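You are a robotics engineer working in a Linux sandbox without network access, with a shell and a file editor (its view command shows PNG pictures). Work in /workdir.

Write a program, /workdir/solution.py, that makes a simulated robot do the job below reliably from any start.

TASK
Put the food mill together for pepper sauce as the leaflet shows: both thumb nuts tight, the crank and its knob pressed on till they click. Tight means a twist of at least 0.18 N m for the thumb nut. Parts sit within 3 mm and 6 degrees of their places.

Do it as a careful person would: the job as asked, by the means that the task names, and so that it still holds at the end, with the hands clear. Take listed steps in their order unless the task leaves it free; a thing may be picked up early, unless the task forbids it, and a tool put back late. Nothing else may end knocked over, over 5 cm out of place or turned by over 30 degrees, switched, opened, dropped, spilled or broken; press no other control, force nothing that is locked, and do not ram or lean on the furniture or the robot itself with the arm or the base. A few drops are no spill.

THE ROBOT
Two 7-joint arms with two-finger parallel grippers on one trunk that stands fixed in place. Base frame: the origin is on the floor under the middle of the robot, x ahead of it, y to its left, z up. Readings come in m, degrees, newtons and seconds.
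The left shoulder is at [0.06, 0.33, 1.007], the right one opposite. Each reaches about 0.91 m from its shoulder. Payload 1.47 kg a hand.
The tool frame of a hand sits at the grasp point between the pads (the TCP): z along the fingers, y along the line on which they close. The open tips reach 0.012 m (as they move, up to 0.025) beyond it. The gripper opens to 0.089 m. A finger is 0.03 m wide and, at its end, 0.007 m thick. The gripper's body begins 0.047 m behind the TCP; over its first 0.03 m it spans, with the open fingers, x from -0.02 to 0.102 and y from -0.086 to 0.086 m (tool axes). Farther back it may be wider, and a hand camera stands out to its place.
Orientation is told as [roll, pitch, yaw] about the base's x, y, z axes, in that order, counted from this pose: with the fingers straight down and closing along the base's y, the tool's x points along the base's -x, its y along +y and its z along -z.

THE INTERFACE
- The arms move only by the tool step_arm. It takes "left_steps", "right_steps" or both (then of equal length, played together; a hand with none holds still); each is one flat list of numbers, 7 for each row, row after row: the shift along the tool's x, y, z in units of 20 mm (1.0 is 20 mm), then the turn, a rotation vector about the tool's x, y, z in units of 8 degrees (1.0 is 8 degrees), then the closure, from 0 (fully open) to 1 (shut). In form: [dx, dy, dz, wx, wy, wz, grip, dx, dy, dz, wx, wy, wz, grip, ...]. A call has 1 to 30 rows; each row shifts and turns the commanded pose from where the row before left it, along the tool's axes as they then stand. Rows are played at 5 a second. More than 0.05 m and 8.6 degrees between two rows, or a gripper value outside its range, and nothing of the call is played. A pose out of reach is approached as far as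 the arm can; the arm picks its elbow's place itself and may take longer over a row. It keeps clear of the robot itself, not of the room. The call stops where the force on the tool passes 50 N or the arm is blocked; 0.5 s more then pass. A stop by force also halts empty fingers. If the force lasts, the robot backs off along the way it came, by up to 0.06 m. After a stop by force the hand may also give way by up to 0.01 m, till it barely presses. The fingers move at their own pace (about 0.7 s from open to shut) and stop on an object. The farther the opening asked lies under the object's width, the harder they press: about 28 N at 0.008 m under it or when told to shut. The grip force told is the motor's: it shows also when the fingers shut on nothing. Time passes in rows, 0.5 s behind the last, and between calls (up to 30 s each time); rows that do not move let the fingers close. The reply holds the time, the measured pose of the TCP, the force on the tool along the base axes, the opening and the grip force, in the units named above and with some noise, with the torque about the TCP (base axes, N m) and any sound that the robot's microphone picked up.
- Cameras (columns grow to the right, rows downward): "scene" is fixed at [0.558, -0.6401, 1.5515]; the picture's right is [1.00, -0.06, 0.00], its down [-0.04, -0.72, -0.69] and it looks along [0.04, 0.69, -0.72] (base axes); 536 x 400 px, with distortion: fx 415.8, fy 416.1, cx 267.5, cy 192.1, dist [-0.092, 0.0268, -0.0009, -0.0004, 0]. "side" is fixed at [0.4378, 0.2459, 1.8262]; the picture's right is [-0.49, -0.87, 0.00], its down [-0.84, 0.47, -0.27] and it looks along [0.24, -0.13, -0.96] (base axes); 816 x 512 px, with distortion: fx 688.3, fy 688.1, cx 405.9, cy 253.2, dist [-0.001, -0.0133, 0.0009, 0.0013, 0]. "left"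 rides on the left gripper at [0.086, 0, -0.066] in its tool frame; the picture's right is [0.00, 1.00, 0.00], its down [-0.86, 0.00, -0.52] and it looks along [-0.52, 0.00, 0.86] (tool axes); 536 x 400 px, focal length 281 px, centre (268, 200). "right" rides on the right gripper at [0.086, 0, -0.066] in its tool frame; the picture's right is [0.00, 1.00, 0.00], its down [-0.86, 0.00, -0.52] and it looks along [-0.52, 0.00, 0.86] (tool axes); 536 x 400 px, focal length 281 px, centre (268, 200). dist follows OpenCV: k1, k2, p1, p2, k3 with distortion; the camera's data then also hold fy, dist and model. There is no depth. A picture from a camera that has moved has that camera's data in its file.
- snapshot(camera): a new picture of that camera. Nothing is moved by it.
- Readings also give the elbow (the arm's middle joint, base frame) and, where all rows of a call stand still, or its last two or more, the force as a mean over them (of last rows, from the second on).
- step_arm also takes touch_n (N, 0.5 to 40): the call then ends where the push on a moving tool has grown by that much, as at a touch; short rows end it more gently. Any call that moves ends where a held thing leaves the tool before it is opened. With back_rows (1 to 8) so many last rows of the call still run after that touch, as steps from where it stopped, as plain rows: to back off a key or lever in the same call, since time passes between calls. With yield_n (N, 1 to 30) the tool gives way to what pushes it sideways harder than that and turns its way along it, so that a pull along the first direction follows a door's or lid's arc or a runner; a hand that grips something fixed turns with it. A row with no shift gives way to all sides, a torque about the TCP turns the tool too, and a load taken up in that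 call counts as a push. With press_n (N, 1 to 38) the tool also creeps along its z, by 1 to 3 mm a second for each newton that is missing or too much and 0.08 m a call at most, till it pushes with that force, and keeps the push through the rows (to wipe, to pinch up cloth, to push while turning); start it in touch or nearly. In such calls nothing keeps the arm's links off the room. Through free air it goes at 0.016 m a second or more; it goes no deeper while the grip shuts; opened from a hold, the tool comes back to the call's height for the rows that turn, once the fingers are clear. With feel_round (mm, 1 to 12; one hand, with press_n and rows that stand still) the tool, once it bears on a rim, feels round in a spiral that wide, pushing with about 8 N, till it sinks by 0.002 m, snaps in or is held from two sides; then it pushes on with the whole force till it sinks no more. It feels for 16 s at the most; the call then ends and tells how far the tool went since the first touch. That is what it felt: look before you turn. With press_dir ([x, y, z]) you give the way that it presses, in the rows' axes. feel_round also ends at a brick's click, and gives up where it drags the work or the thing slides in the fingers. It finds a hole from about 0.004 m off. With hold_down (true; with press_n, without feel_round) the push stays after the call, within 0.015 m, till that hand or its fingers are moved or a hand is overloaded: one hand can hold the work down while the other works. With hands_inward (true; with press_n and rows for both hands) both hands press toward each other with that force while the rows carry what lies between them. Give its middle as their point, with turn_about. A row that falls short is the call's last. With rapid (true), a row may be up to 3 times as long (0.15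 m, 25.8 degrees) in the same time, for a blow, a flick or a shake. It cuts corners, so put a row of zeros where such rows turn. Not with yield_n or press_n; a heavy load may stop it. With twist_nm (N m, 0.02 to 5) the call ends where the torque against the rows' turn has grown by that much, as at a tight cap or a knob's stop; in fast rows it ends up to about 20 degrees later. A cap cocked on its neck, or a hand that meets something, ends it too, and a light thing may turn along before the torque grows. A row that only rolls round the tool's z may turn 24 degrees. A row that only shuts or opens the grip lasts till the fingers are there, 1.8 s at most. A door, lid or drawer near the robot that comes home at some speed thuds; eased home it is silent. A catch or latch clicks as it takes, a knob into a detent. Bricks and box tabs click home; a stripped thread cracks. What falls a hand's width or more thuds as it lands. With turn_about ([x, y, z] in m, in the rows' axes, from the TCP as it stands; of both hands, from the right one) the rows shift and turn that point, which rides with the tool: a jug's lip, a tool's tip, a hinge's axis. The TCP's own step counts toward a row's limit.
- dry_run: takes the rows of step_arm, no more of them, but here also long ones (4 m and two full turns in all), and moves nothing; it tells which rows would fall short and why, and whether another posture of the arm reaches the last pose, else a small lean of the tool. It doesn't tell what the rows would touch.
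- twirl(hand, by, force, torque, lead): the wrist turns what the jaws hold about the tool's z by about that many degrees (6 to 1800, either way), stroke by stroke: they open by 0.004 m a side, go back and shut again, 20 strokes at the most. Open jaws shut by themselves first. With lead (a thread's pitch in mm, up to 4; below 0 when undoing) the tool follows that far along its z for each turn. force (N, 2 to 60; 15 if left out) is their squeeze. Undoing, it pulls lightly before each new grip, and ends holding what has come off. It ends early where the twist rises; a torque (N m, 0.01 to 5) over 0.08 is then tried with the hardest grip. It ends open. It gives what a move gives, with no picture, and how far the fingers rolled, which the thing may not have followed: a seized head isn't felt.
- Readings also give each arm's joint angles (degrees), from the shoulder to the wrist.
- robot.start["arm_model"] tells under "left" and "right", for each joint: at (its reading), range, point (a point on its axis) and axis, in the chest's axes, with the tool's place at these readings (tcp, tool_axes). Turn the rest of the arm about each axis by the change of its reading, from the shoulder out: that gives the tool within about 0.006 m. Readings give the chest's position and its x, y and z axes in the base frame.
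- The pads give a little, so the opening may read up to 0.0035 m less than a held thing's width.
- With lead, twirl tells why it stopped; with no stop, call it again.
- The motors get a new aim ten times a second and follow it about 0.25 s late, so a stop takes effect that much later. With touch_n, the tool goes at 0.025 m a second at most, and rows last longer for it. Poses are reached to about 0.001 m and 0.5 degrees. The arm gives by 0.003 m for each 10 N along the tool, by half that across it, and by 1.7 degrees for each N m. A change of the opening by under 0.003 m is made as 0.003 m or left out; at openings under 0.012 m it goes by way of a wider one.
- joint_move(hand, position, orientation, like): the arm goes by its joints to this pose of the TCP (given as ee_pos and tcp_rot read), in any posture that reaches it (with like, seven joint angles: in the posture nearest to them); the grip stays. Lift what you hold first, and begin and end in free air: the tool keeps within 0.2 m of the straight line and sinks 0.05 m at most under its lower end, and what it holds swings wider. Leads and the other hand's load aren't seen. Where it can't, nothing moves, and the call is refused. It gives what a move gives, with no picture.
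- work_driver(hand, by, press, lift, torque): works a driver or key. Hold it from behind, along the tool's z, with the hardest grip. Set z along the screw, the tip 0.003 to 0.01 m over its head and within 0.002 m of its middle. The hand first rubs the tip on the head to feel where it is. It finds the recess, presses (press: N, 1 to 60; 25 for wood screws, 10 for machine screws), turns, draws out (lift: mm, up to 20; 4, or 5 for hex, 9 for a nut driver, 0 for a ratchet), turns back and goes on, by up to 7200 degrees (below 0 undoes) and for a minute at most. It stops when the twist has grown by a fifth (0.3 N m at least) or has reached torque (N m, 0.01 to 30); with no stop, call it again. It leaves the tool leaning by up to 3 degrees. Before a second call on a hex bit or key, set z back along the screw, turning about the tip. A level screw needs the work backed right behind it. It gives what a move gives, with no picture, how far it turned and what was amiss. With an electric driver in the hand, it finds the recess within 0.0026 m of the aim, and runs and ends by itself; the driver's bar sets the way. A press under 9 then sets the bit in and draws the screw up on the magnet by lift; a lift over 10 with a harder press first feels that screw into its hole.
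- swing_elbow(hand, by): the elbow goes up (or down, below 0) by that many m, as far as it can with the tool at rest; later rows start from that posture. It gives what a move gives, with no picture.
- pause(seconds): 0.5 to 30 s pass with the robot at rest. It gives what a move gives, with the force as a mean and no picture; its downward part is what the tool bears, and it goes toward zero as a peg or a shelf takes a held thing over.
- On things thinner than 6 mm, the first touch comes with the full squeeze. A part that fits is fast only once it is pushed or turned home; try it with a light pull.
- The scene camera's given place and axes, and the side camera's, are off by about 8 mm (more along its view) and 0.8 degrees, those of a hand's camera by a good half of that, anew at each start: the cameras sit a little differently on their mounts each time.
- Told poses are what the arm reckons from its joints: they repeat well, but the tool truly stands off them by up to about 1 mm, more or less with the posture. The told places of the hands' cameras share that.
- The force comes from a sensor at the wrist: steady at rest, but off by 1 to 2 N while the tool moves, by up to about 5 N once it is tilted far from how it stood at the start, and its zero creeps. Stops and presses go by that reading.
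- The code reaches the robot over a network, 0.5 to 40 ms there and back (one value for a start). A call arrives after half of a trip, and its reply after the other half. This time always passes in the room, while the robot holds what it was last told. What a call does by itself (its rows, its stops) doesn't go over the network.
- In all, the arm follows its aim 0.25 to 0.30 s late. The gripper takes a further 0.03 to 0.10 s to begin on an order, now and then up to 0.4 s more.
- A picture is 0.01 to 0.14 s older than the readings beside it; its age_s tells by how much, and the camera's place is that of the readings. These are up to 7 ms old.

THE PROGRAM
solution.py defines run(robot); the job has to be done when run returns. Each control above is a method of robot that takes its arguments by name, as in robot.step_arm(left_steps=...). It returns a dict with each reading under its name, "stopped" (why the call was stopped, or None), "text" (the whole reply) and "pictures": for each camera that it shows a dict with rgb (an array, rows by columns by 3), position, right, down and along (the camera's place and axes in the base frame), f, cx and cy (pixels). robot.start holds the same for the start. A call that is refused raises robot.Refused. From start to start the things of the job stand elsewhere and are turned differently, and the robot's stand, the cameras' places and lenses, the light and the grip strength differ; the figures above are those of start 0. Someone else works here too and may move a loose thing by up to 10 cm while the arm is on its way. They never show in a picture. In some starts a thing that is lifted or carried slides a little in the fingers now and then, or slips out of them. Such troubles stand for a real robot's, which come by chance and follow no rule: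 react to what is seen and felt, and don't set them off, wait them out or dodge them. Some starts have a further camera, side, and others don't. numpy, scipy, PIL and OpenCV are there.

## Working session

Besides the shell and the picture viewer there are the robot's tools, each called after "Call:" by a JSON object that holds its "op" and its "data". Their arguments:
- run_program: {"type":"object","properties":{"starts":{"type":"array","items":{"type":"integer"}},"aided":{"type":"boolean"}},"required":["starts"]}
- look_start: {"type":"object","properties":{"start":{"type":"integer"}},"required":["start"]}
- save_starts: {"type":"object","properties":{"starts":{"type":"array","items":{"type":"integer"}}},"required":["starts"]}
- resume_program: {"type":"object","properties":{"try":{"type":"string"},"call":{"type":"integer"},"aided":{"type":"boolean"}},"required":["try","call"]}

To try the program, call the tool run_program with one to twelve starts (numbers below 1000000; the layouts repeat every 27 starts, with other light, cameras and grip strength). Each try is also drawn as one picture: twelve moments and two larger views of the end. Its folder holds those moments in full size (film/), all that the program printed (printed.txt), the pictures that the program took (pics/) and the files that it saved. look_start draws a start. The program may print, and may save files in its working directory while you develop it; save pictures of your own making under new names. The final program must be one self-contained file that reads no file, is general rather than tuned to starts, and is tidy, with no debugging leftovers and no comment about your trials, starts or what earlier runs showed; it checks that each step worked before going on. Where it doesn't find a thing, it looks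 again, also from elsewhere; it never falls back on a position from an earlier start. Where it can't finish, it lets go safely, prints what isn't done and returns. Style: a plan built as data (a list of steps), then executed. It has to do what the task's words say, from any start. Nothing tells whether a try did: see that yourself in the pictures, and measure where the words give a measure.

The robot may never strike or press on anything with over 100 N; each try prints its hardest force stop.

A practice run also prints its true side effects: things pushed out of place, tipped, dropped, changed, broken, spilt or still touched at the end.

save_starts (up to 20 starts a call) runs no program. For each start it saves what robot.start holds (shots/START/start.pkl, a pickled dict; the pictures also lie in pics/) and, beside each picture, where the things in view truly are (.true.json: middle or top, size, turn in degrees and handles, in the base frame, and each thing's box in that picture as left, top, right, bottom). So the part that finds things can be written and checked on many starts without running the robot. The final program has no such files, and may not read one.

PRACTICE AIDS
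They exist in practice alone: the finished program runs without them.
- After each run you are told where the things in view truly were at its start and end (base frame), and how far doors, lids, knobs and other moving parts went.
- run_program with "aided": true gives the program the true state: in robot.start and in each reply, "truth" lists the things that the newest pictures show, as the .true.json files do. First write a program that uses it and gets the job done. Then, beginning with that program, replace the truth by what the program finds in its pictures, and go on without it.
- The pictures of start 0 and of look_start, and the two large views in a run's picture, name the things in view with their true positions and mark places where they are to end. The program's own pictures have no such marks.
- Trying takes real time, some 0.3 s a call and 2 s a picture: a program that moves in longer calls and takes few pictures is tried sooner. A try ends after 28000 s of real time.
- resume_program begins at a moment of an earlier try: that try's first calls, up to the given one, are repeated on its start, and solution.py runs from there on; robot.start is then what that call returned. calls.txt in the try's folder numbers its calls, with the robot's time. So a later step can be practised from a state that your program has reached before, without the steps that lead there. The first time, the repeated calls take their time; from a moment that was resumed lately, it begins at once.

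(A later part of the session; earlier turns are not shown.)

```bash
cd /workdir && wc -l src/*.py && cat runs/015_start0/dbg.txt | cut -c1-220 | head -150
```

```text
  276 src/a_geom.py
  166 src/b_vision.py
  115 src/c_arm.py
  155 src/d_scene.py
  107 src/e_grips.py
  338 src/f_job.py
 1157 total
10   c3 r {} [719.4 -179.4 1014.1] F [-0.2 0.5 1.6] Mz -0.05 w 0.0888 0.1 right joints allow a turn about the tool's z of: [160.0, -220.0]
12   c5 r {} [590.1 -200.9 1014.7] F [0.1 0.4 1.2] Mz -0.05 w 0.0888 0.1 right joints allow a turn about the tool's z of: [150.0, -190.0]
14   c7 r {} [500.0 -412.8 1038.2] F [-0.2 0.3 1.0] Mz -0.02 w 0.0888 0.1 right joints allow a turn about the tool's z of: [190.0, -170.0]
17   c8 l {} [719.6 319.3 1014.7] F [-0.2 -0.4 -0.1] Mz 0.02 w 0.0888 0.0 left joints allow a turn about the tool's z of: [210.0, -180.0]
19   c10 l {} [590.3 330.7 1015.2] F [0.1 -0.3 -0.2] Mz 0.01 w 0.0888 0.0 left joints allow a turn about the tool's z of: [170.0, -180.0]
22   c12 l {} [659.8 109.5 1014.8] F [-0.8 -0.4 0.2] Mz 0.03 w 0.0888 0.1 left joints allow a turn about the tool's z of: [210.0, -180.0]
22   v4 spot bowl q0.88/0.99 e[-0.4 -0.1 0.6] a0.3 16.7s
22   v4 spot cross bar q0.94/1.00 e[0.5 0.3 0.4] a0.3 6.3s
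22   v4 spot paddle q0.89/1.00 e[1.8 0.2 -0.0] a-0.0 3.1s
22   v4 spot sieve disc q0.97/1.00 e[1.6 0.2 0.4] 0.4s
22   v4 spot left nut q1.00/1.00 e[1.2 0.7 -0.1] 0.6s
22   v4 spot right nut q1.00/1.00 e[0.1 -0.4 -0.1] 0.6s
22   v4 spot knob q0.93/1.00 e[1.1 0.7 0.3] 0.7s
22   v4 spot sleeve q0.89/1.00 e[1.4 -0.2 -0.0] 0.6s
22   v4 spot crank q0.80/1.00 e[0.7 0.3 0.4] a-0.5 5.7s
22 c13 done: find the parts
22 take sieve disc left tilt10 off0 cost0.8
54   c14 l {} [585.1 292.7 935.9] F [-0.6 -0.2 0.3] Mz 0.0 w 0.0888 0.1 left joints allow a turn about the tool's z of: [180.0, -170.0]
55   c15 l {} [585.2 292.5 935.9] F [-0.4 -0.4 0.2] Mz 0.01 w 0.0279 0.0 left joints allow a turn about the tool's z of: [180.0, -170.0]
57   c16 l {} [585.1 292.8 820.1] F [-0.4 0.1 -0.2] Mz 0.0 w 0.0279 0.1 left joints allow a turn about the tool's z of: [220.0, -210.0]
57   v5 track_loose sieve disc q0.93/0.88 e[0.8 -0.0 0.4] 0.2s
58   c18 l {} [583.8 291.5 796.2] F [0.2 -0.5 -0.2] Mz 0.02 w 0.0279 0.0 left joints allow a turn about the tool's z of: [220.0, -210.0]
60   c19 l {'touch_n': 6} [583.9 291.9 773.0] F [0.0 -0.2 -0.6] Mz 0.0 w 0.0279 0.0 left joints allow a turn about the tool's z of: [220.0, -210.0]
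61   c20 l {} [583.9 291.9 773.0] F [0.1 -0.3 -0.1] Mz 0.0 w 0.0 22.2 left joints allow a turn about the tool's z of: [220.0, -210.0]
61 c20   trouble: the fingers didn't get hold of the sieve disc
62   c21 l {} [583.6 291.6 936.6] F [-0.1 0.1 -0.3] Mz 0.0 w 0.0 22.6 left joints allow a turn about the tool's z of: [180.0, -170.0]
62 take sieve disc left tilt10 off0 cost0.8
64   c22 l {} [585.0 292.5 936.4] F [-0.2 -0.3 -0.6] Mz 0.01 w 0.0 22.4 left joints allow a turn about the tool's z of: [180.0, -170.0]
65   c23 l {} [585.0 292.5 936.4] F [-0.3 -0.1 -0.3] Mz 0.01 w 0.0279 0.0 left joints allow a turn about the tool's z of: [180.0, -170.0]
67   c24 l {} [583.8 291.8 820.0] F [-0.1 -0.3 -0.2] Mz 0.01 w 0.0279 0.2 left joints allow a turn about the tool's z of: [220.0, -210.0]
67   v6 track_loose sieve disc q0.03/0.89 e[-58.7 -53.5 0.4] 0.1s
67 c25   trouble: the sieve disc isn't where it was
68   c26 l {} [583.2 291.4 936.7] F [-0.2 -0.3 -0.2] Mz 0.01 w 0.0279 0.1 left joints allow a turn about the tool's z of: [180.0, -170.0]
70   c27 l {} [590.0 329.6 1015.6] F [-0.1 -0.4 0.3] Mz 0.02 w 0.0279 0.0 left joints allow a turn about the tool's z of: [170.0, -180.0]
71   c28 l {} [590.1 329.7 1015.4] F [-0.3 -0.5 0.0] Mz 0.02 w 0.0888 0.0 left joints allow a turn about the tool's z of: [170.0, -180.0]
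71   v7 spot sieve disc q0.91/1.00 e[1.2 0.5 0.5] 0.2s
71 take sieve disc left tilt10 off0 cost0.8
73   c30 l {} [643.9 344.4 935.3] F [-0.3 -0.3 0.2] Mz 0.01 w 0.0888 0.1 left joints allow a turn about the tool's z of: [180.0, -180.0]
74   c31 l {} [643.9 344.2 935.5] F [-0.4 -0.2 0.0] Mz 0.0 w 0.0276 0.0 left joints allow a turn about the tool's z of: [180.0, -180.0]
76   c32 l {} [643.9 344.2 820.7] F [0.1 -0.4 -0.3] Mz 0.01 w 0.0276 0.1 left joints allow a turn about the tool's z of: [210.0, -210.0]
76   v8 track_loose sieve disc q0.89/0.89 e[0.4 0.3 0.4] 0.2s
77   c34 l {} [643.5 344.4 796.4] F [-0.3 -0.1 -0.3] Mz 0.0 w 0.0276 0.0 left joints allow a turn about the tool's z of: [210.0, -210.0]
79   c35 l {'touch_n': 6} [643.7 344.7 773.1] F [-0.4 -0.2 -0.1] Mz 0.01 w 0.0276 0.1 left joints allow a turn about the tool's z of: [210.0, -210.0]
80   c36 l {} [643.8 344.8 773.2] F [-0.5 -0.1 -0.1] Mz 0.02 w 0.0099 28.0 left joints allow a turn about the tool's z of: [210.0, -210.0]
83   c37 l {} [682.2 98.6 942.3] F [-0.5 0.0 -0.9] Mz 0.0 w 0.0099 27.9 left joints allow a turn about the tool's z of: [200.0, -180.0]
83   v9 track_held sieve disc q0.72/0.75 e[-0.4 -0.7 0.7] lean0.4/1 0.2s
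83   v9 track_mill bowl q0.74/0.59 e[-0.7 -0.0 0.3] a0.2 0.2s
84   c39 l {} [681.4 99.7 934.0] F [-0.4 -0.2 -1.1] Mz 0.0 w 0.0099 27.7 left joints allow a turn about the tool's z of: [200.0, -180.0]
84   v10 track_held sieve disc q0.70/0.75 e[-0.1 -0.8 0.8] 0.2s
84   v10 track_mill bowl q0.74/0.62 e[-0.7 -0.2 0.6] a0.2 0.2s
91   c41 l {'touch_n': 4} [681.6 100.4 833.2] F [-0.3 -0.3 -0.2] Mz 0.01 w 0.0099 27.8 left joints allow a turn about the tool's z of: [210.0, -190.0] stopped in row 27 (left hand): touch
91   v11 track_held sieve disc q0.84/0.75 e[-0.2 -0.9 -0.2] 0.2s
91   v11 track_mill bowl q0.00/0.00  0.2s
91   v11 spot bowl q0.00/0.00  7.7s
91   v11 spot_mill bowl q0.00/0.00  7.7s
102   c43 l {} [658.9 110.5 1015.2] F [-0.1 -0.5 -1.2] Mz 0.03 w 0.0099 27.9 left joints allow a turn about the tool's z of: [210.0, -180.0]
102   v12 spot bowl q0.00/0.00  3.8s
102   v12 spot_mill bowl q0.00/0.00  3.8s
108   c45 l {} [720.4 319.7 1014.5] F [-0.4 -0.5 -0.7] Mz 0.03 w 0.0099 27.5 left joints allow a turn about the tool's z of: [210.0, -180.0]
108   v13 spot bowl q0.72/0.73 e[-1.1 -0.6 0.0] a0.0 3.4s
108   v13 spot_mill bowl q0.72/0.73 e[-1.1 -0.6 0.0] a0.0 3.4s
108 c46   trouble: the bowl isn't where it was
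112   c47 r {} [500.2 -411.7 1053.2] F [-0.2 0.0 0.4] Mz -0.01 w 0.0888 0.0 right joints allow a turn about the tool's z of: [190.0, -170.0]
114   c48 l {} [627.5 299.6 943.2] F [-0.1 0.1 -1.1] Mz -0.01 w 0.0099 28.2 left joints allow a turn about the tool's z of: [210.0, -170.0]
116   c49 l {} [628.4 299.3 802.2] F [-0.3 -0.1 -1.2] Mz 0.0 w 0.0099 27.7 left joints allow a turn about the tool's z of: [220.0, -210.0]
118   c50 l {'touch_n': 4} [628.4 299.7 773.2] F [-0.2 0.2 -0.4] Mz 0.0 w 0.0099 28.4 left joints allow a turn about the tool's z of: [220.0, -210.0] stopped in row 10 (left hand): touch
119   c51 l {} [628.5 299.7 773.2] F [-0.2 -0.1 -0.4] Mz 0.0 w 0.0279 0.1 left joints allow a turn about the tool's z of: [220.0, -210.0]
120   c52 l {} [628.5 299.9 810.6] F [-0.4 -0.1 -0.2] Mz 0.0 w 0.0279 0.0 left joints allow a turn about the tool's z of: [220.0, -210.0]
122   c53 l {} [627.4 300.0 935.7] F [-0.2 -0.3 -0.1] Mz 0.01 w 0.0279 0.0 left joints allow a turn about the tool's z of: [210.0, -180.0]
122 take sieve disc left tilt10 off0 cost0.8
124   c54 l {} [627.1 299.7 935.2] F [-0.3 -0.5 -0.3] Mz 0.01 w 0.0279 0.1 left joints allow a turn about the tool's z of: [190.0, -170.0]
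125   c55 l {} [626.6 299.8 820.5] F [-0.2 -0.3 0.1] Mz 0.01 w 0.0279 0.1 left joints allow a turn about the tool's z of: [220.0, -210.0]
125   v14 track_loose sieve disc q0.88/0.88 e[0.6 -0.1 0.3] 0.1s
126   c57 l {} [628.0 300.5 796.8] F [-0.1 -0.3 -0.1] Mz 0.01 w 0.0279 0.0 left joints allow a turn about the tool's z of: [220.0, -210.0]
128   c58 l {'touch_n': 6} [627.7 299.7 772.6] F [0.0 -0.1 0.1] Mz 0.01 w 0.0279 0.0 left joints allow a turn about the tool's z of: [220.0, -210.0]
129   c59 l {} [627.7 299.7 772.6] F [-0.6 -0.1 0.1] Mz 0.01 w 0.0099 28.4 left joints allow a turn about the tool's z of: [220.0, -210.0]
132   c60 l {} [680.9 99.0 941.5] F [-0.4 -0.2 -1.0] Mz 0.0 w 0.0099 28.1 left joints allow a turn about the tool's z of: [200.0, -180.0]
132   v15 track_held sieve disc q0.73/0.76 e[-0.5 -0.6 0.5] 0.2s
132   v15 track_mill bowl q0.75/0.59 e[-0.8 -0.0 0.5] a0.3 0.2s
133   c62 l {} [681.6 100.1 934.6] F [-0.5 -0.3 -1.1] Mz 0.01 w 0.0099 27.9 left joints allow a turn about the tool's z of: [200.0, -180.0]
133   v16 track_held sieve disc q0.69/0.76 e[0.2 -0.4 0.0] 0.2s
133   v16 track_mill bowl q0.72/0.62 e[-0.7 -0.2 0.2] a0.2 0.2s
140   c64 l {'touch_n': 4} [681.2 99.8 833.0] F [-0.6 0.0 0.0] Mz 0.01 w 0.0099 28.2 left joints allow a turn about the tool's z of: [210.0, -190.0] stopped in row 28 (left hand): touch
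140   v17 track_held sieve disc q0.92/0.76 e[-0.5 -0.9 -0.2] 0.2s
140   v17 track_mill bowl q0.06/0.14 e[-10.4 -9.1 -0.2] a0.1 0.2s
140   v17 spot bowl q0.00/0.00  8.3s
140   v17 spot_mill bowl q0.00/0.00  8.3s
151   c66 l {} [661.2 110.4 1014.7] F [-0.1 -0.7 -1.0] Mz 0.03 w 0.0099 27.5 left joints allow a turn about the tool's z of: [210.0, -180.0]
151   v18 spot bowl q0.07/0.60 e[190.9 166.4 -0.2] a1.5 4.6s
151   v18 spot_mill bowl q0.07/0.60 e[190.9 166.4 -0.2] a1.5 4.6s
158   c68 l {} [719.4 320.3 1016.0] F [-0.2 -0.4 -0.8] Mz 0.02 w 0.0099 28.0 left joints allow a turn about the tool's z of: [210.0, -180.0]
158   v19 spot bowl q0.71/0.74 e[-1.1 -0.3 -0.0] a0.0 3.4s
158   v19 spot_mill bowl q0.71/0.74 e[-1.1 -0.3 -0.0] a0.0 3.4s
158 c69   trouble: the bowl isn't where it was
163   c70 r {} [500.1 -411.7 1055.3] F [-0.5 0.1 0.5] Mz -0.02 w 0.0888 0.1 right joints allow a turn about the tool's z of: [190.0, -170.0]
164   c71 l {} [627.8 299.2 941.6] F [-0.1 -0.2 -1.1] Mz 0.0 w 0.0099 28.2 left joints allow a turn about the tool's z of: [210.0, -170.0]
166   c72 l {} [627.0 300.3 802.8] F [-0.7 -0.7 -1.1] Mz 0.01 w 0.0099 28.0 left joints allow a turn about the tool's z of: [220.0, -210.0]
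168   c73 l {'touch_n': 4} [628.9 300.1 772.8] F [0.1 -0.2 0.0] Mz 0.01 w 0.0099 27.8 left joints allow a turn about the tool's z of: [220.0, -210.0] stopped in row 11 (left hand): touch
169   c74 l {} [627.8 299.0 773.0] F [-0.2 -0.2 0.1] Mz 0.01 w 0.0279 0.0 left joints allow a turn about the tool's z of: [220.0, -210.0]
171   c75 l {} [628.3 299.1 810.3] F [-0.2 -0.2 -0.2] Mz 0.0 w 0.0279 0.0 left joints allow a turn about the tool's z of: [220.0, -210.0]
172   c76 l {} [627.6 299.1 935.5] F [-0.5 -0.2 0.0] Mz 0.01 w 0.0279 0.0 left joints allow a turn about the tool's z of: [210.0, -180.0]
172 take sieve disc left tilt10 off0 cost0.8
174   c77 l {} [627.7 299.6 935.2] F [-0.5 -0.5 -0.1] Mz 0.02 w 0.0279 0.1 left joints allow a turn about the tool's z of: [210.0, -180.0]
175   c78 l {} [627.1 300.2 820.7] F [-0.2 -0.4 0.0] Mz 0.02 w 0.0279 0.0 left joints allow a turn about the tool's z of: [220.0, -210.0]
175   v20 track_loose sieve disc q0.86/0.88 e[0.9 -0.6 0.3] 0.1s
176   c80 l {} [628.6 300.1 796.9] F [-0.5 -0.4 0.2] Mz 0.01 w 0.0279 0.1 left joints allow a turn about the tool's z of: [220.0, -210.0]
178   c81 l {'touch_n': 6} [629.7 300.7 772.4] F [-0.4 -0.3 0.0] Mz 0.02 w 0.0279 0.1 left joints allow a turn about the tool's z of: [220.0, -210.0]
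179   c82 l {} [629.6 300.8 772.3] F [-0.3 0.0 -0.2] Mz 0.0 w 0.0099 28.0 left joints allow a turn about the tool's z of: [220.0, -210.0]
182   c83 l {} [680.9 99.6 943.2] F [-0.2 -0.2 -1.1] Mz 0.0 w 0.0099 27.8 left joints allow a turn about the tool's z of: [200.0, -180.0]
182   v21 track_held sieve disc q0.74/0.76 e[0.1 -1.0 0.7] 0.2s
182   v21 track_mill bowl q0.73/0.59 e[-0.6 -0.2 0.6] a0.2 0.2s
183   c85 l {} [682.2 99.8 933.4] F [-0.4 -0.4 -0.7] Mz 0.01 w 0.0099 28.2 left joints allow a turn about the tool's z of: [200.0, -180.0]
183   v22 track_held sieve disc q0.69/0.75 e[0.1 -0.9 0.9] 0.2s
183   v22 track_mill bowl q0.73/0.62 e[-0.9 -0.3 0.5] a0.2 0.2s
190   c87 l {'touch_n': 4} [682.0 100.1 832.3] F [-0.2 -0.2 0.3] Mz 0.01 w 0.0099 27.7 left joints allow a turn about the tool's z of: [210.0, -190.0] stopped in row 28 (left hand): touch
190   v23 track_held sieve disc q0.88/0.76 e[-0.2 -0.3 -0.2] 0.2s
190   v23 track_mill bowl q0.00/0.00  0.2s
190   v23 spot bowl q0.00/0.00  7.2s
190   v23 spot_mill bowl q0.00/0.00  7.2s
200   c89 l {} [660.0 109.9 1015.0] F [-0.3 -0.9 -0.8] Mz 0.05 w 0.0099 27.8 left joints allow a turn about the tool's z of: [210.0, -180.0]
200   v24 spot bowl q0.00/0.00  3.7s
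200   v24 spot_mill bowl q0.00/0.00  3.7s
206   c91 l {} [719.6 320.5 1015.0] F [-0.2 -0.7 -0.7] Mz 0.04 w 0.0099 28.0 left joints allow a turn about the tool's z of: [210.0, -210.0]
206   v25 spot bowl q0.71/0.74 e[-0.9 -0.3 -0.1] a0.1 3.4s
206   v25 spot_mill bowl q0.71/0.74 e[-0.9 -0.3 -0.1] a0.1 3.4s
206 c92   trouble: the bowl isn't where it was
212   c93 l {} [627.9 299.0 942.1] F [-0.8 -0.2 -1.1] Mz 0.0 w 0.0099 27.5 left joints allow a turn about the tool's z of: [210.0, -180.0]
213   c94 l {} [628.6 300.7 801.4] F [-0.4 -0.3 -0.9] Mz 0.01 w 0.0099 27.9 left joints allow a turn about the tool's z of: [220.0, -210.0]
216   c95 l {'touch_n': 4} [629.0 299.8 772.0] F [-0.2 -0.2 0.2] Mz 0.01 w 0.0099 27.4 left joints allow a turn about the tool's z of: [220.0, -210.0] stopped in row 10 (left hand): touch
217   c96 l {} [629.0 299.8 771.9] F [-0.3 -0.5 0.1] Mz 0.02 w 0.0279 0.0 left joints allow a turn about the tool's z of: [220.0, -210.0]
218   c97 l {} [629.1 299.5 809.4] F [0.0 -0.4 -0.1] Mz 0.01 w 0.0279 0.1 left joints allow a turn about the tool's z of: [220.0, -210.0]
220   c98 l {} [628.9 299.2 936.2] F [0.0 -0.7 -0.2] Mz 0.01 w 0.0279 0.0 left joints allow a turn about the tool's z of: [210.0, -180.0]
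220 take sieve disc left tilt10 off0 cost0.8
221   c99 l {} [627.4 300.4 935.5] F [-0.4 -0.4 -0.2] Mz 0.01 w 0.0279 0.0 left joints allow a turn about the tool's z of: [210.0, -180.0]
223   c100 l {} [627.3 300.4 819.7] F [-0.1 -0.4 -0.4] Mz 0.02 w 0.0279 0.1 left joints allow a turn about the tool's z of: [220.0, -210.0]
223   v26 track_loose sieve disc q0.87/0.88 e[0.2 0.0 0.5] 0.1s
224   c102 l {} [628.1 299.5 796.8] F [-0.2 -0.8 -0.2] Mz 0.02 w 0.0279 0.0 left joints allow a turn about the tool's z of: [220.0, -210.0]
225   c103 l {'touch_n': 6} [628.1 300.4 773.6] F [-0.4 -0.2 0.1] Mz 0.0 w 0.0279 0.1 left joints allow a turn about the tool's z of: [220.0, -210.0]
227   c104 l {} [628.0 300.5 773.4] F [0.2 -0.1 0.0] Mz 0.01 w 0.0099 27.5 left joints allow a turn about the tool's z of: [220.0, -210.0]
230   c105 l {} [681.4 99.9 942.7] F [-0.4 -0.1 -0.9] Mz 0.01 w 0.0099 28.5 left joints allow a turn about the tool's z of: [200.0, -180.0]
230   v27 track_held sieve disc q0.74/0.76 e[-0.3 -0.9 0.1] 0.2s
230   v27 track_mill bowl q0.75/0.59 e[-0.6 -0.1 0.4] a0.3 0.2s
231   c107 l {} [681.6 100.4 933.9] F [-0.1 -0.3 -0.8] Mz 0.0 w 0.0099 27.7 left joints allow a turn about the tool's z of: [200.0, -180.0]
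231   v28 track_held sieve disc q0.70/0.76 e[-0.3 -0.4 0.9] 0.2s
231   v28 track_mill bowl q0.72/0.63 e[-0.7 -0.0 0.8] a0.2 0.2s
237   c109 l {'touch_n': 4} [680.8 100.5 833.4] F [0.1 -0.3 -0.2] Mz 0.0 w 0.0099 27.8 left joints allow a turn about the tool's z of: [210.0, -190.0] stopped in row 27 (left hand): touch
237   v29 track_held sieve disc q0.88/0.76 e[-0.3 -0.2 -0.0] 0.2s
237   v29 track_mill bowl q0.00/0.00  0.2s
237   v29 spot bowl q0.00/0.00  7.5s
237   v29 spot_mill bowl q0.00/0.00  7.5s
```

```bash
cd /workdir && cat src/f_job.py
```

```text
# ---------------------------------------------------------------- the job

KINDS = {"bowl": BOWL, "cross bar": BAR, "paddle": PADDLE, "sieve disc": DISC, "left nut": NUT,
         "right nut": NUT, "knob": KNOB, "sleeve": SLEEVE, "crank": CRANK}
# From where each hand looks over the table: x, y, azimuth, tilt.
VIEWPOINTS = {"right": [(0.72, -0.18, 0, 30), (0.59, -0.20, 0, 24)],
              "left": [(0.72, 0.32, 0, 30), (0.59, 0.33, 0, 24), (0.66, 0.11, -20, 30)]}
THREAD_PITCH = 1 * MM
RUNNING_TWIST, TIGHT_TWIST = 0.14, 0.24     # N m
PUSH_FORCES = (10, 17, 24, 31, 38)          # N
ATTEMPTS = 6


@dataclass(frozen=True)
class Seat:
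    """Where a part comes to rest when it is put on. Lengths in mm."""
    base: str
    at: tuple               # in the base's frame
    depth: float            # from where it can first touch anything down to its rest
    studs: float = 0.0      # height over its rest at which it has to find the studs
    twist: float = 0.0      # turn that starts it on a thread


class Job:
    def __init__(self, robot):
        self.arms = {side: Arm(robot, side) for side in VIEWPOINTS}
        self.scene = Scene(KINDS)

    def planner(self, part):
        return Planner(self.scene, list(self.arms.values()), part)

    # ---- getting about

    def aloft(self, arm, tool):
        """The pose, raised as far as needed for the hand and its load to pass over everything."""
        points = hand_skin(0.0)
        if arm.load:
            points = np.r_[points, apply(arm.load_in_tool, arm.load.kind.shape.corners)]
        return raised(tool, max(self.scene.top(but=arm.load) + HEADROOM - apply(tool, points)[:, 2].min(), 0))

    def fly(self, arm, goal, opening=None):
        """Go up, across and down to goal; the fingers take their new opening up in the air."""
        start, end = self.aloft(arm, arm.pose), self.aloft(arm, goal)
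        halfway = shift((start + end)[:3, 3] / 2) @ attitude((heading(start[:3, 0]) + heading(end[:3, 0])) / 2,
                                                             (tilt_of(start) + tilt_of(end)) / 2)
        arm.move(start, self.aloft(arm, halfway), end)
        if opening is not None:
            arm.set_opening(opening)
        if apart(end, goal) > MM:
            arm.move(goal)

    def park(self, but=None):
        for arm in self.arms.values():
            if arm is not but and apart(arm.pose, arm.home) > 0.02:
                self.fly(arm, arm.home)

    def travel(self, arm, goal, opening=None):
        self.park(but=arm)
        self.fly(arm, goal, opening)

    # ---- looking

    def look_from(self, side, x, y, azimuth, tilt):
        arm = self.arms[side]
        goal = self.aloft(arm, shift([x, y, TABLE + 0.275]) @ attitude(azimuth, tilt))
        self.travel(arm, goal, None if arm.load else FULL_OPENING)
        return arm.look()

    def lookouts(self, near):
        """Pictures of the table from ever other places, beginning near a point."""
        busy = [side for side, arm in self.arms.items() if arm.load]
        places = [(side, *place) for side in busy or VIEWPOINTS for place in VIEWPOINTS[side]]
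        for aside in (0, 1, -1):
            for side, x, y, azimuth, tilt in sorted(places, key=lambda p: np.hypot(p[1] + 0.04 - near[0], p[2] - near[1])):
                yield self.look_from(side, x, y + 0.09 * aside, azimuth + 20 * aside, tilt)

    def find(self, part):
        if not any(self.scene.spot(part, [view]) for view in self.lookouts(part.last_seen)):
            raise Trouble(f"the {part.name} is nowhere to be seen")

    def look_at_mill(self, arm):
        """Take a picture and bring the mill and the hand's load up to date."""
        scene, view = self.scene, arm.look()
        if arm.load:
            scene.track_held(arm, view)
        if not scene.track_mill(view):
            found = any(scene.spot_mill(v) for v in itertools.chain([view], self.lookouts(scene.bowl.pose[:3, 3])))
            raise Trouble("the bowl isn't where it was" if found else "the bowl is nowhere to be seen")
        return view

    def seat_pose(self, part, seat, turned_as):
        """The part's pose on its seat: of those that look alike, the one that is turned most like a given one."""
        pose = self.scene.parts[seat.base].pose @ shift(np.array(seat.at) * MM)
        turn, ahead = heading(turned_as[:3, 0]), heading(self.scene.bowl.pose[:3, 0])
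        return shift(pose[:3, 3]) @ yaw(turn + wrap(ahead - turn, part.kind.repeat) if part.kind.repeat else turn)

    # ---- handling

    def close_on(self, arm, part):
        arm.set_opening(0)
        if abs(arm.opening - part.kind.width) > 0.003:
            raise Trouble(f"the fingers didn't get hold of the {part.name}")

    def take(self, part, carry):
        arm, kind = carry.arm, part.kind
        clear = kind.height - kind.low
        self.travel(arm, raised(part.pose @ carry.grip, clear + 0.03), kind.width + SPARE)
        if not self.scene.track_loose(part, arm.look()):
            part.lose()
            raise Trouble(f"the {part.name} isn't where it was")
        tool = part.pose @ carry.grip
        arm.move(raised(tool, clear + 0.006), within=0.001)
        if arm.feel(tool, force=6):
            raise Trouble(f"the fingers met something on their way round the {part.name}")
        self.close_on(arm, part)
        arm.load, arm.load_in_tool = part, inv(carry.grip)

    def release(self, arm):
        part, arm.load = arm.load, None
        arm.set_opening(part.kind.width + SPARE)
        arm.move(raised(arm.pose, part.kind.height - part.kind.low + 0.02))

    def set_down(self, arm, pose):
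        part = arm.load
        tool = pose @ inv(arm.load_in_tool)
        self.travel(arm, raised(tool, 0.03))
        arm.feel(raised(tool, -0.015), force=4)
        self.release(arm)
        part.pose = pose

    def line_up(self, arm, seat):
        """Bring the hand's load straight over its seat. Gives the tool's pose with the load seated."""
        part, base = arm.load, self.scene.parts[seat.base]
        for _ in range(4):
            view = self.look_at_mill(arm)
            if base.kind is CRANK:
                self.scene.track_fitted(base, view)
            pose = self.seat_pose(part, seat, part.pose)
            if self.planner(part).grip_cost(arm, raised(pose, 0.001), inv(arm.load_in_tool)) == np.inf:
                raise Trouble(f"the {part.name} can't be put on as it lies in the fingers")
            tool = pose @ inv(arm.load_in_tool)
            hover = raised(tool, (seat.depth + 6) * MM)
            if apart(arm.pose, hover) < 0.002 and angle_between(arm.pose, hover) < 2:
                break
            arm.move(hover, within=0.001)
        return tool

    def recover(self):
        """Put down what a hand holds, and take the hands up from the work."""
        for arm in self.arms.values():
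            part = arm.load
            if part and arm.opening < 0.003:
                arm.load = None
                part.lose()
            elif part:
                planner, hold = self.planner(part), inv(arm.load_in_tool)
                poses = (pose @ yaw(0 if part.kind.repeat else heading(part.pose[:3, 0])) for pose in planner.free_poses(part.pose))
                pose = next((pose for pose in poses if planner.grip_cost(arm, raised(pose, 0.01), hold) < 2), None)
                if pose is None:
                    raise Trouble(f"there is no room to put the {part.name} down")
                self.set_down(arm, pose)
            elif arm.closure == 1 and arm.opening > 0.003:
                arm.set_opening(arm.opening + SPARE)
            if apart(arm.pose, self.aloft(arm, arm.pose)) > MM:
                arm.move(self.aloft(arm, arm.pose))

    # ---- the steps

    def survey(self):
        for arm in self.arms.values():
            if arm.mount is None:
                arm.unfold()
        views = [self.look_from(side, *place) for side, places in VIEWPOINTS.items() for place in places]
        for part in self.scene.parts.values():
            if part.pose is None and not self.scene.spot(part, views):
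                self.find(part)
        left, right = self.scene.parts["left nut"], self.scene.parts["right nut"]
        left.pose, right.pose = sorted((left.pose, right.pose), key=lambda p: norm(p[:3, 3] - self.arms["left"].shoulder))

    def put(self, name, seat):
        part = self.scene.parts[name]
        if part.pose is None:
            self.find(part)
        goal = self.seat_pose(part, seat, part.pose)
        if not self.planner(part).carry(part.pose, goal, seat.twist):
            relay = self.planner(part).relay(goal, seat.twist)
            self.take(part, relay)
            self.set_down(relay.arm, relay.goal)
        carry = self.planner(part).carry(part.pose, goal, seat.twist)
        arm = carry.arm
        self.take(part, carry)
        self.travel(arm, self.aloft(arm, carry.goal @ carry.grip))

        tool = self.line_up(arm, seat)
        axis = self.seat_pose(part, seat, part.pose)[:3, 3]
        way = [raised(tool, (seat.depth + 2) * MM)]
        if seat.studs:
            sway = (0, 0.7, 1.4, 0.7, 0, -0.7, -1.4, -0.7, 0, 0.7, 0)
            way += [raised(about(axis, yaw(a)) @ tool, (seat.studs - 0.6 * i) * MM) for i, a in enumerate(sway)]
        arm.feel(*way, raised(tool, -0.005), force=8 if seat.studs else 4)
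        part.clicked = arm.heard_click
        self.look_at_mill(arm)
        if apart(part.pose, self.seat_pose(part, seat, part.pose)) > 0.0025 or lean(part.pose) > 4:
            raise Trouble(f"the {name} didn't go down onto its seat")
        if seat.twist:
            self.turn(arm, part, seat.twist, TIGHT_TWIST)
        self.release(arm)
        part.pose, part.fitted = self.seat_pose(part, seat, part.pose), True
        if not self.scene.track_fitted(part, self.look_at_mill(arm)):
            part.lose()
            raise Trouble(f"the {name} doesn't show on its seat")

    def turn(self, arm, nut, angle, twist=None):
        """Turn the hand clockwise round a nut, following its thread. Tells whether the twist rose that high."""
        step = 23 if lean(arm.aim) > 178 else 8.4
        turns = np.linspace(0, angle, int(abs(angle) / step) + 2)[1:]
        centre = arm.aim[:3, 3] if step > 10 else nut.pose[:3, 3]
        axis = arm.aim[:3, 2] if step > 10 else -UP
        way = [shift(axis * THREAD_PITCH * a / 360) @ about(centre, spin(axis * a)) @ arm.aim for a in turns]
        return arm.follow(way, **({"twist_nm": twist} if twist else {}))

    def tighten(self, name):
        nut, bar = self.scene.parts[name], self.scene.parts["cross bar"]
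        arm, tilt, azimuth, stroke = self.planner(nut).strokes()
        hold, opening = grip(NUT, azimuth, tilt), NUT.width + 0.014
        seated = bar.pose[2, 3] + 0.01

        def regrip():
            if not self.scene.track_fitted(nut, self.look_at_mill(arm)):
                raise Trouble(f"the {name} doesn't show on its stud")
            tool = shift(nut.pose[:3, 3]) @ hold
            if apart(arm.pose, tool) > 0.001 or angle_between(arm.pose, tool) > 1:
                arm.move(tool)
            self.close_on(arm, nut)

        def swing_back():
            arm.set_opening(opening)
            self.turn(arm, nut, -((azimuth - heading(arm.aim[:3, 0]) + 20) % 360 - 20))

        self.travel(arm, raised(shift(nut.pose[:3, 3]) @ hold, 0.03), opening)
        self.scene.track_fitted(nut, self.look_at_mill(arm))
        arm.move(raised(shift(nut.pose[:3, 3]) @ hold, 0.018), within=0.001)
        if arm.feel(shift(nut.pose[:3, 3]) @ hold, force=6):
            raise Trouble(f"the fingers met something on their way round the {name}")
        for _ in range(int(9 * 360 / stroke) + 4):
            regrip()
            resisted = self.turn(arm, nut, stroke, RUNNING_TWIST)
            turned = (azimuth - heading(arm.pose[:3, 0]) + 20) % 360 - 20
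            nut.pose[2, 3] = max(nut.pose[2, 3] - THREAD_PITCH * turned / 360, seated)
            swing_back()
            if resisted:
                regrip()
                if self.turn(arm, nut, 20, TIGHT_TWIST):
                    break
                swing_back()
        else:
            raise Trouble(f"the {name} doesn't get tight")
        self.turn(arm, nut, 20)     # finger-tight: on until the pads slip
        arm.set_opening(opening)
        arm.move(raised(arm.pose, 0.03))
        if nut.pose[2, 3] > seated + 0.002:
            raise Trouble(f"the {name} is stuck above the bar")

    def press(self, name):
        part = self.scene.parts[name]
        if part.clicked:
            return
        arm, hold = self.planner(part).push()
        top = shift(part.pose[:3, 3] + UP * part.kind.height)
        self.travel(arm, raised(top @ hold, 0.02), part.kind.width + SPARE)
        if not self.scene.track_fitted(part, self.look_at_mill(arm)):
            raise Trouble(f"the {name} doesn't show on its seat")
        tool = shift(part.pose[:3, 3] + UP * part.kind.height) @ hold
        arm.set_opening(0)
        if not arm.feel(raised(tool, 0.008), raised(tool, -0.008), force=3):
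            raise Trouble(f"the fingers missed the {name}")
        for force in PUSH_FORCES:
            if arm.heard_click:
                break
            relief = ((tool - arm.pose)[:3, 3] + 0.3 * MM * arm.force) * [1, 1, 0]
            arm.aim = arm.pose
            arm.follow([shift(np.clip(relief, -0.002, 0.002)) @ arm.pose] * 5,
                       press_n=force, press_dir=(-arm.pose[2, :3]).tolist(), hold_down=True)
        part.clicked = arm.heard_click
        arm.move(raised(tool, 0.02))
        if not part.clicked:
            raise Trouble(f"the {name} didn't click")
        part.pose = raised(part.pose, -0.0015)


@dataclass(frozen=True)
class Step:
    text: str
    action: object
    arguments: tuple = ()


PLAN = [
    Step("find the parts", Job.survey),
    Step("put the sieve disc into the bowl", Job.put, ("sieve disc", Seat("bowl", (0, 0, 59.5), 95))),
    Step("put the paddle on the disc's pin", Job.put, ("paddle", Seat("sieve disc", (0, 0, 2.6), 22))),
    Step("put the sleeve on the shaft", Job.put, ("sleeve", Seat("paddle", (0, 0, 45.2), 74))),
    Step("put the cross bar on", Job.put, ("cross bar", Seat("bowl", (0, 0, 130.8), 50, studs=19.5))),
    Step("start the left thumb nut", Job.put, ("left nut", Seat("bowl", (-STUD_X, 0, 146.8), 4, twist=45))),
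    Step("tighten the left thumb nut", Job.tighten, ("left nut",)),
    Step("start the right thumb nut", Job.put, ("right nut", Seat("bowl", (STUD_X, 0, 146.8), 4, twist=45))),
    Step("tighten the right thumb nut", Job.tighten, ("right nut",)),
    Step("put the crank on the shaft", Job.put, ("crank", Seat("cross bar", (0, 0, 34.4), 16))),
    Step("press the crank till it clicks", Job.press, ("crank",)),
    Step("put the knob on the crank", Job.put, ("knob", Seat("crank", (CRANK_PIN_X, 0, 6.3), 17))),
    Step("press the knob till it clicks", Job.press, ("knob",)),
    Step("take the hands clear", Job.park),
]


def attempt(robot, action, *arguments):
    """Carry out an action. Tells whether it worked, and prints why if it didn't."""
    try:
        action(*arguments)
    except (Trouble, robot.Refused) as trouble:
        print(f"  trouble: {trouble}")
        return False
    return True


def run(robot):
    job = Job(robot)
    for number, step in enumerate(PLAN):
        for _ in range(ATTEMPTS):
            if attempt(robot, step.action, job, *step.arguments):
                print(f"done: {step.text}")
                break
            attempt(robot, job.recover)
        else:
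            attempt(robot, job.park)
            print("not done:", "; ".join(rest.text for rest in PLAN[number:]))
            return
    print("The food mill is put together.")
```

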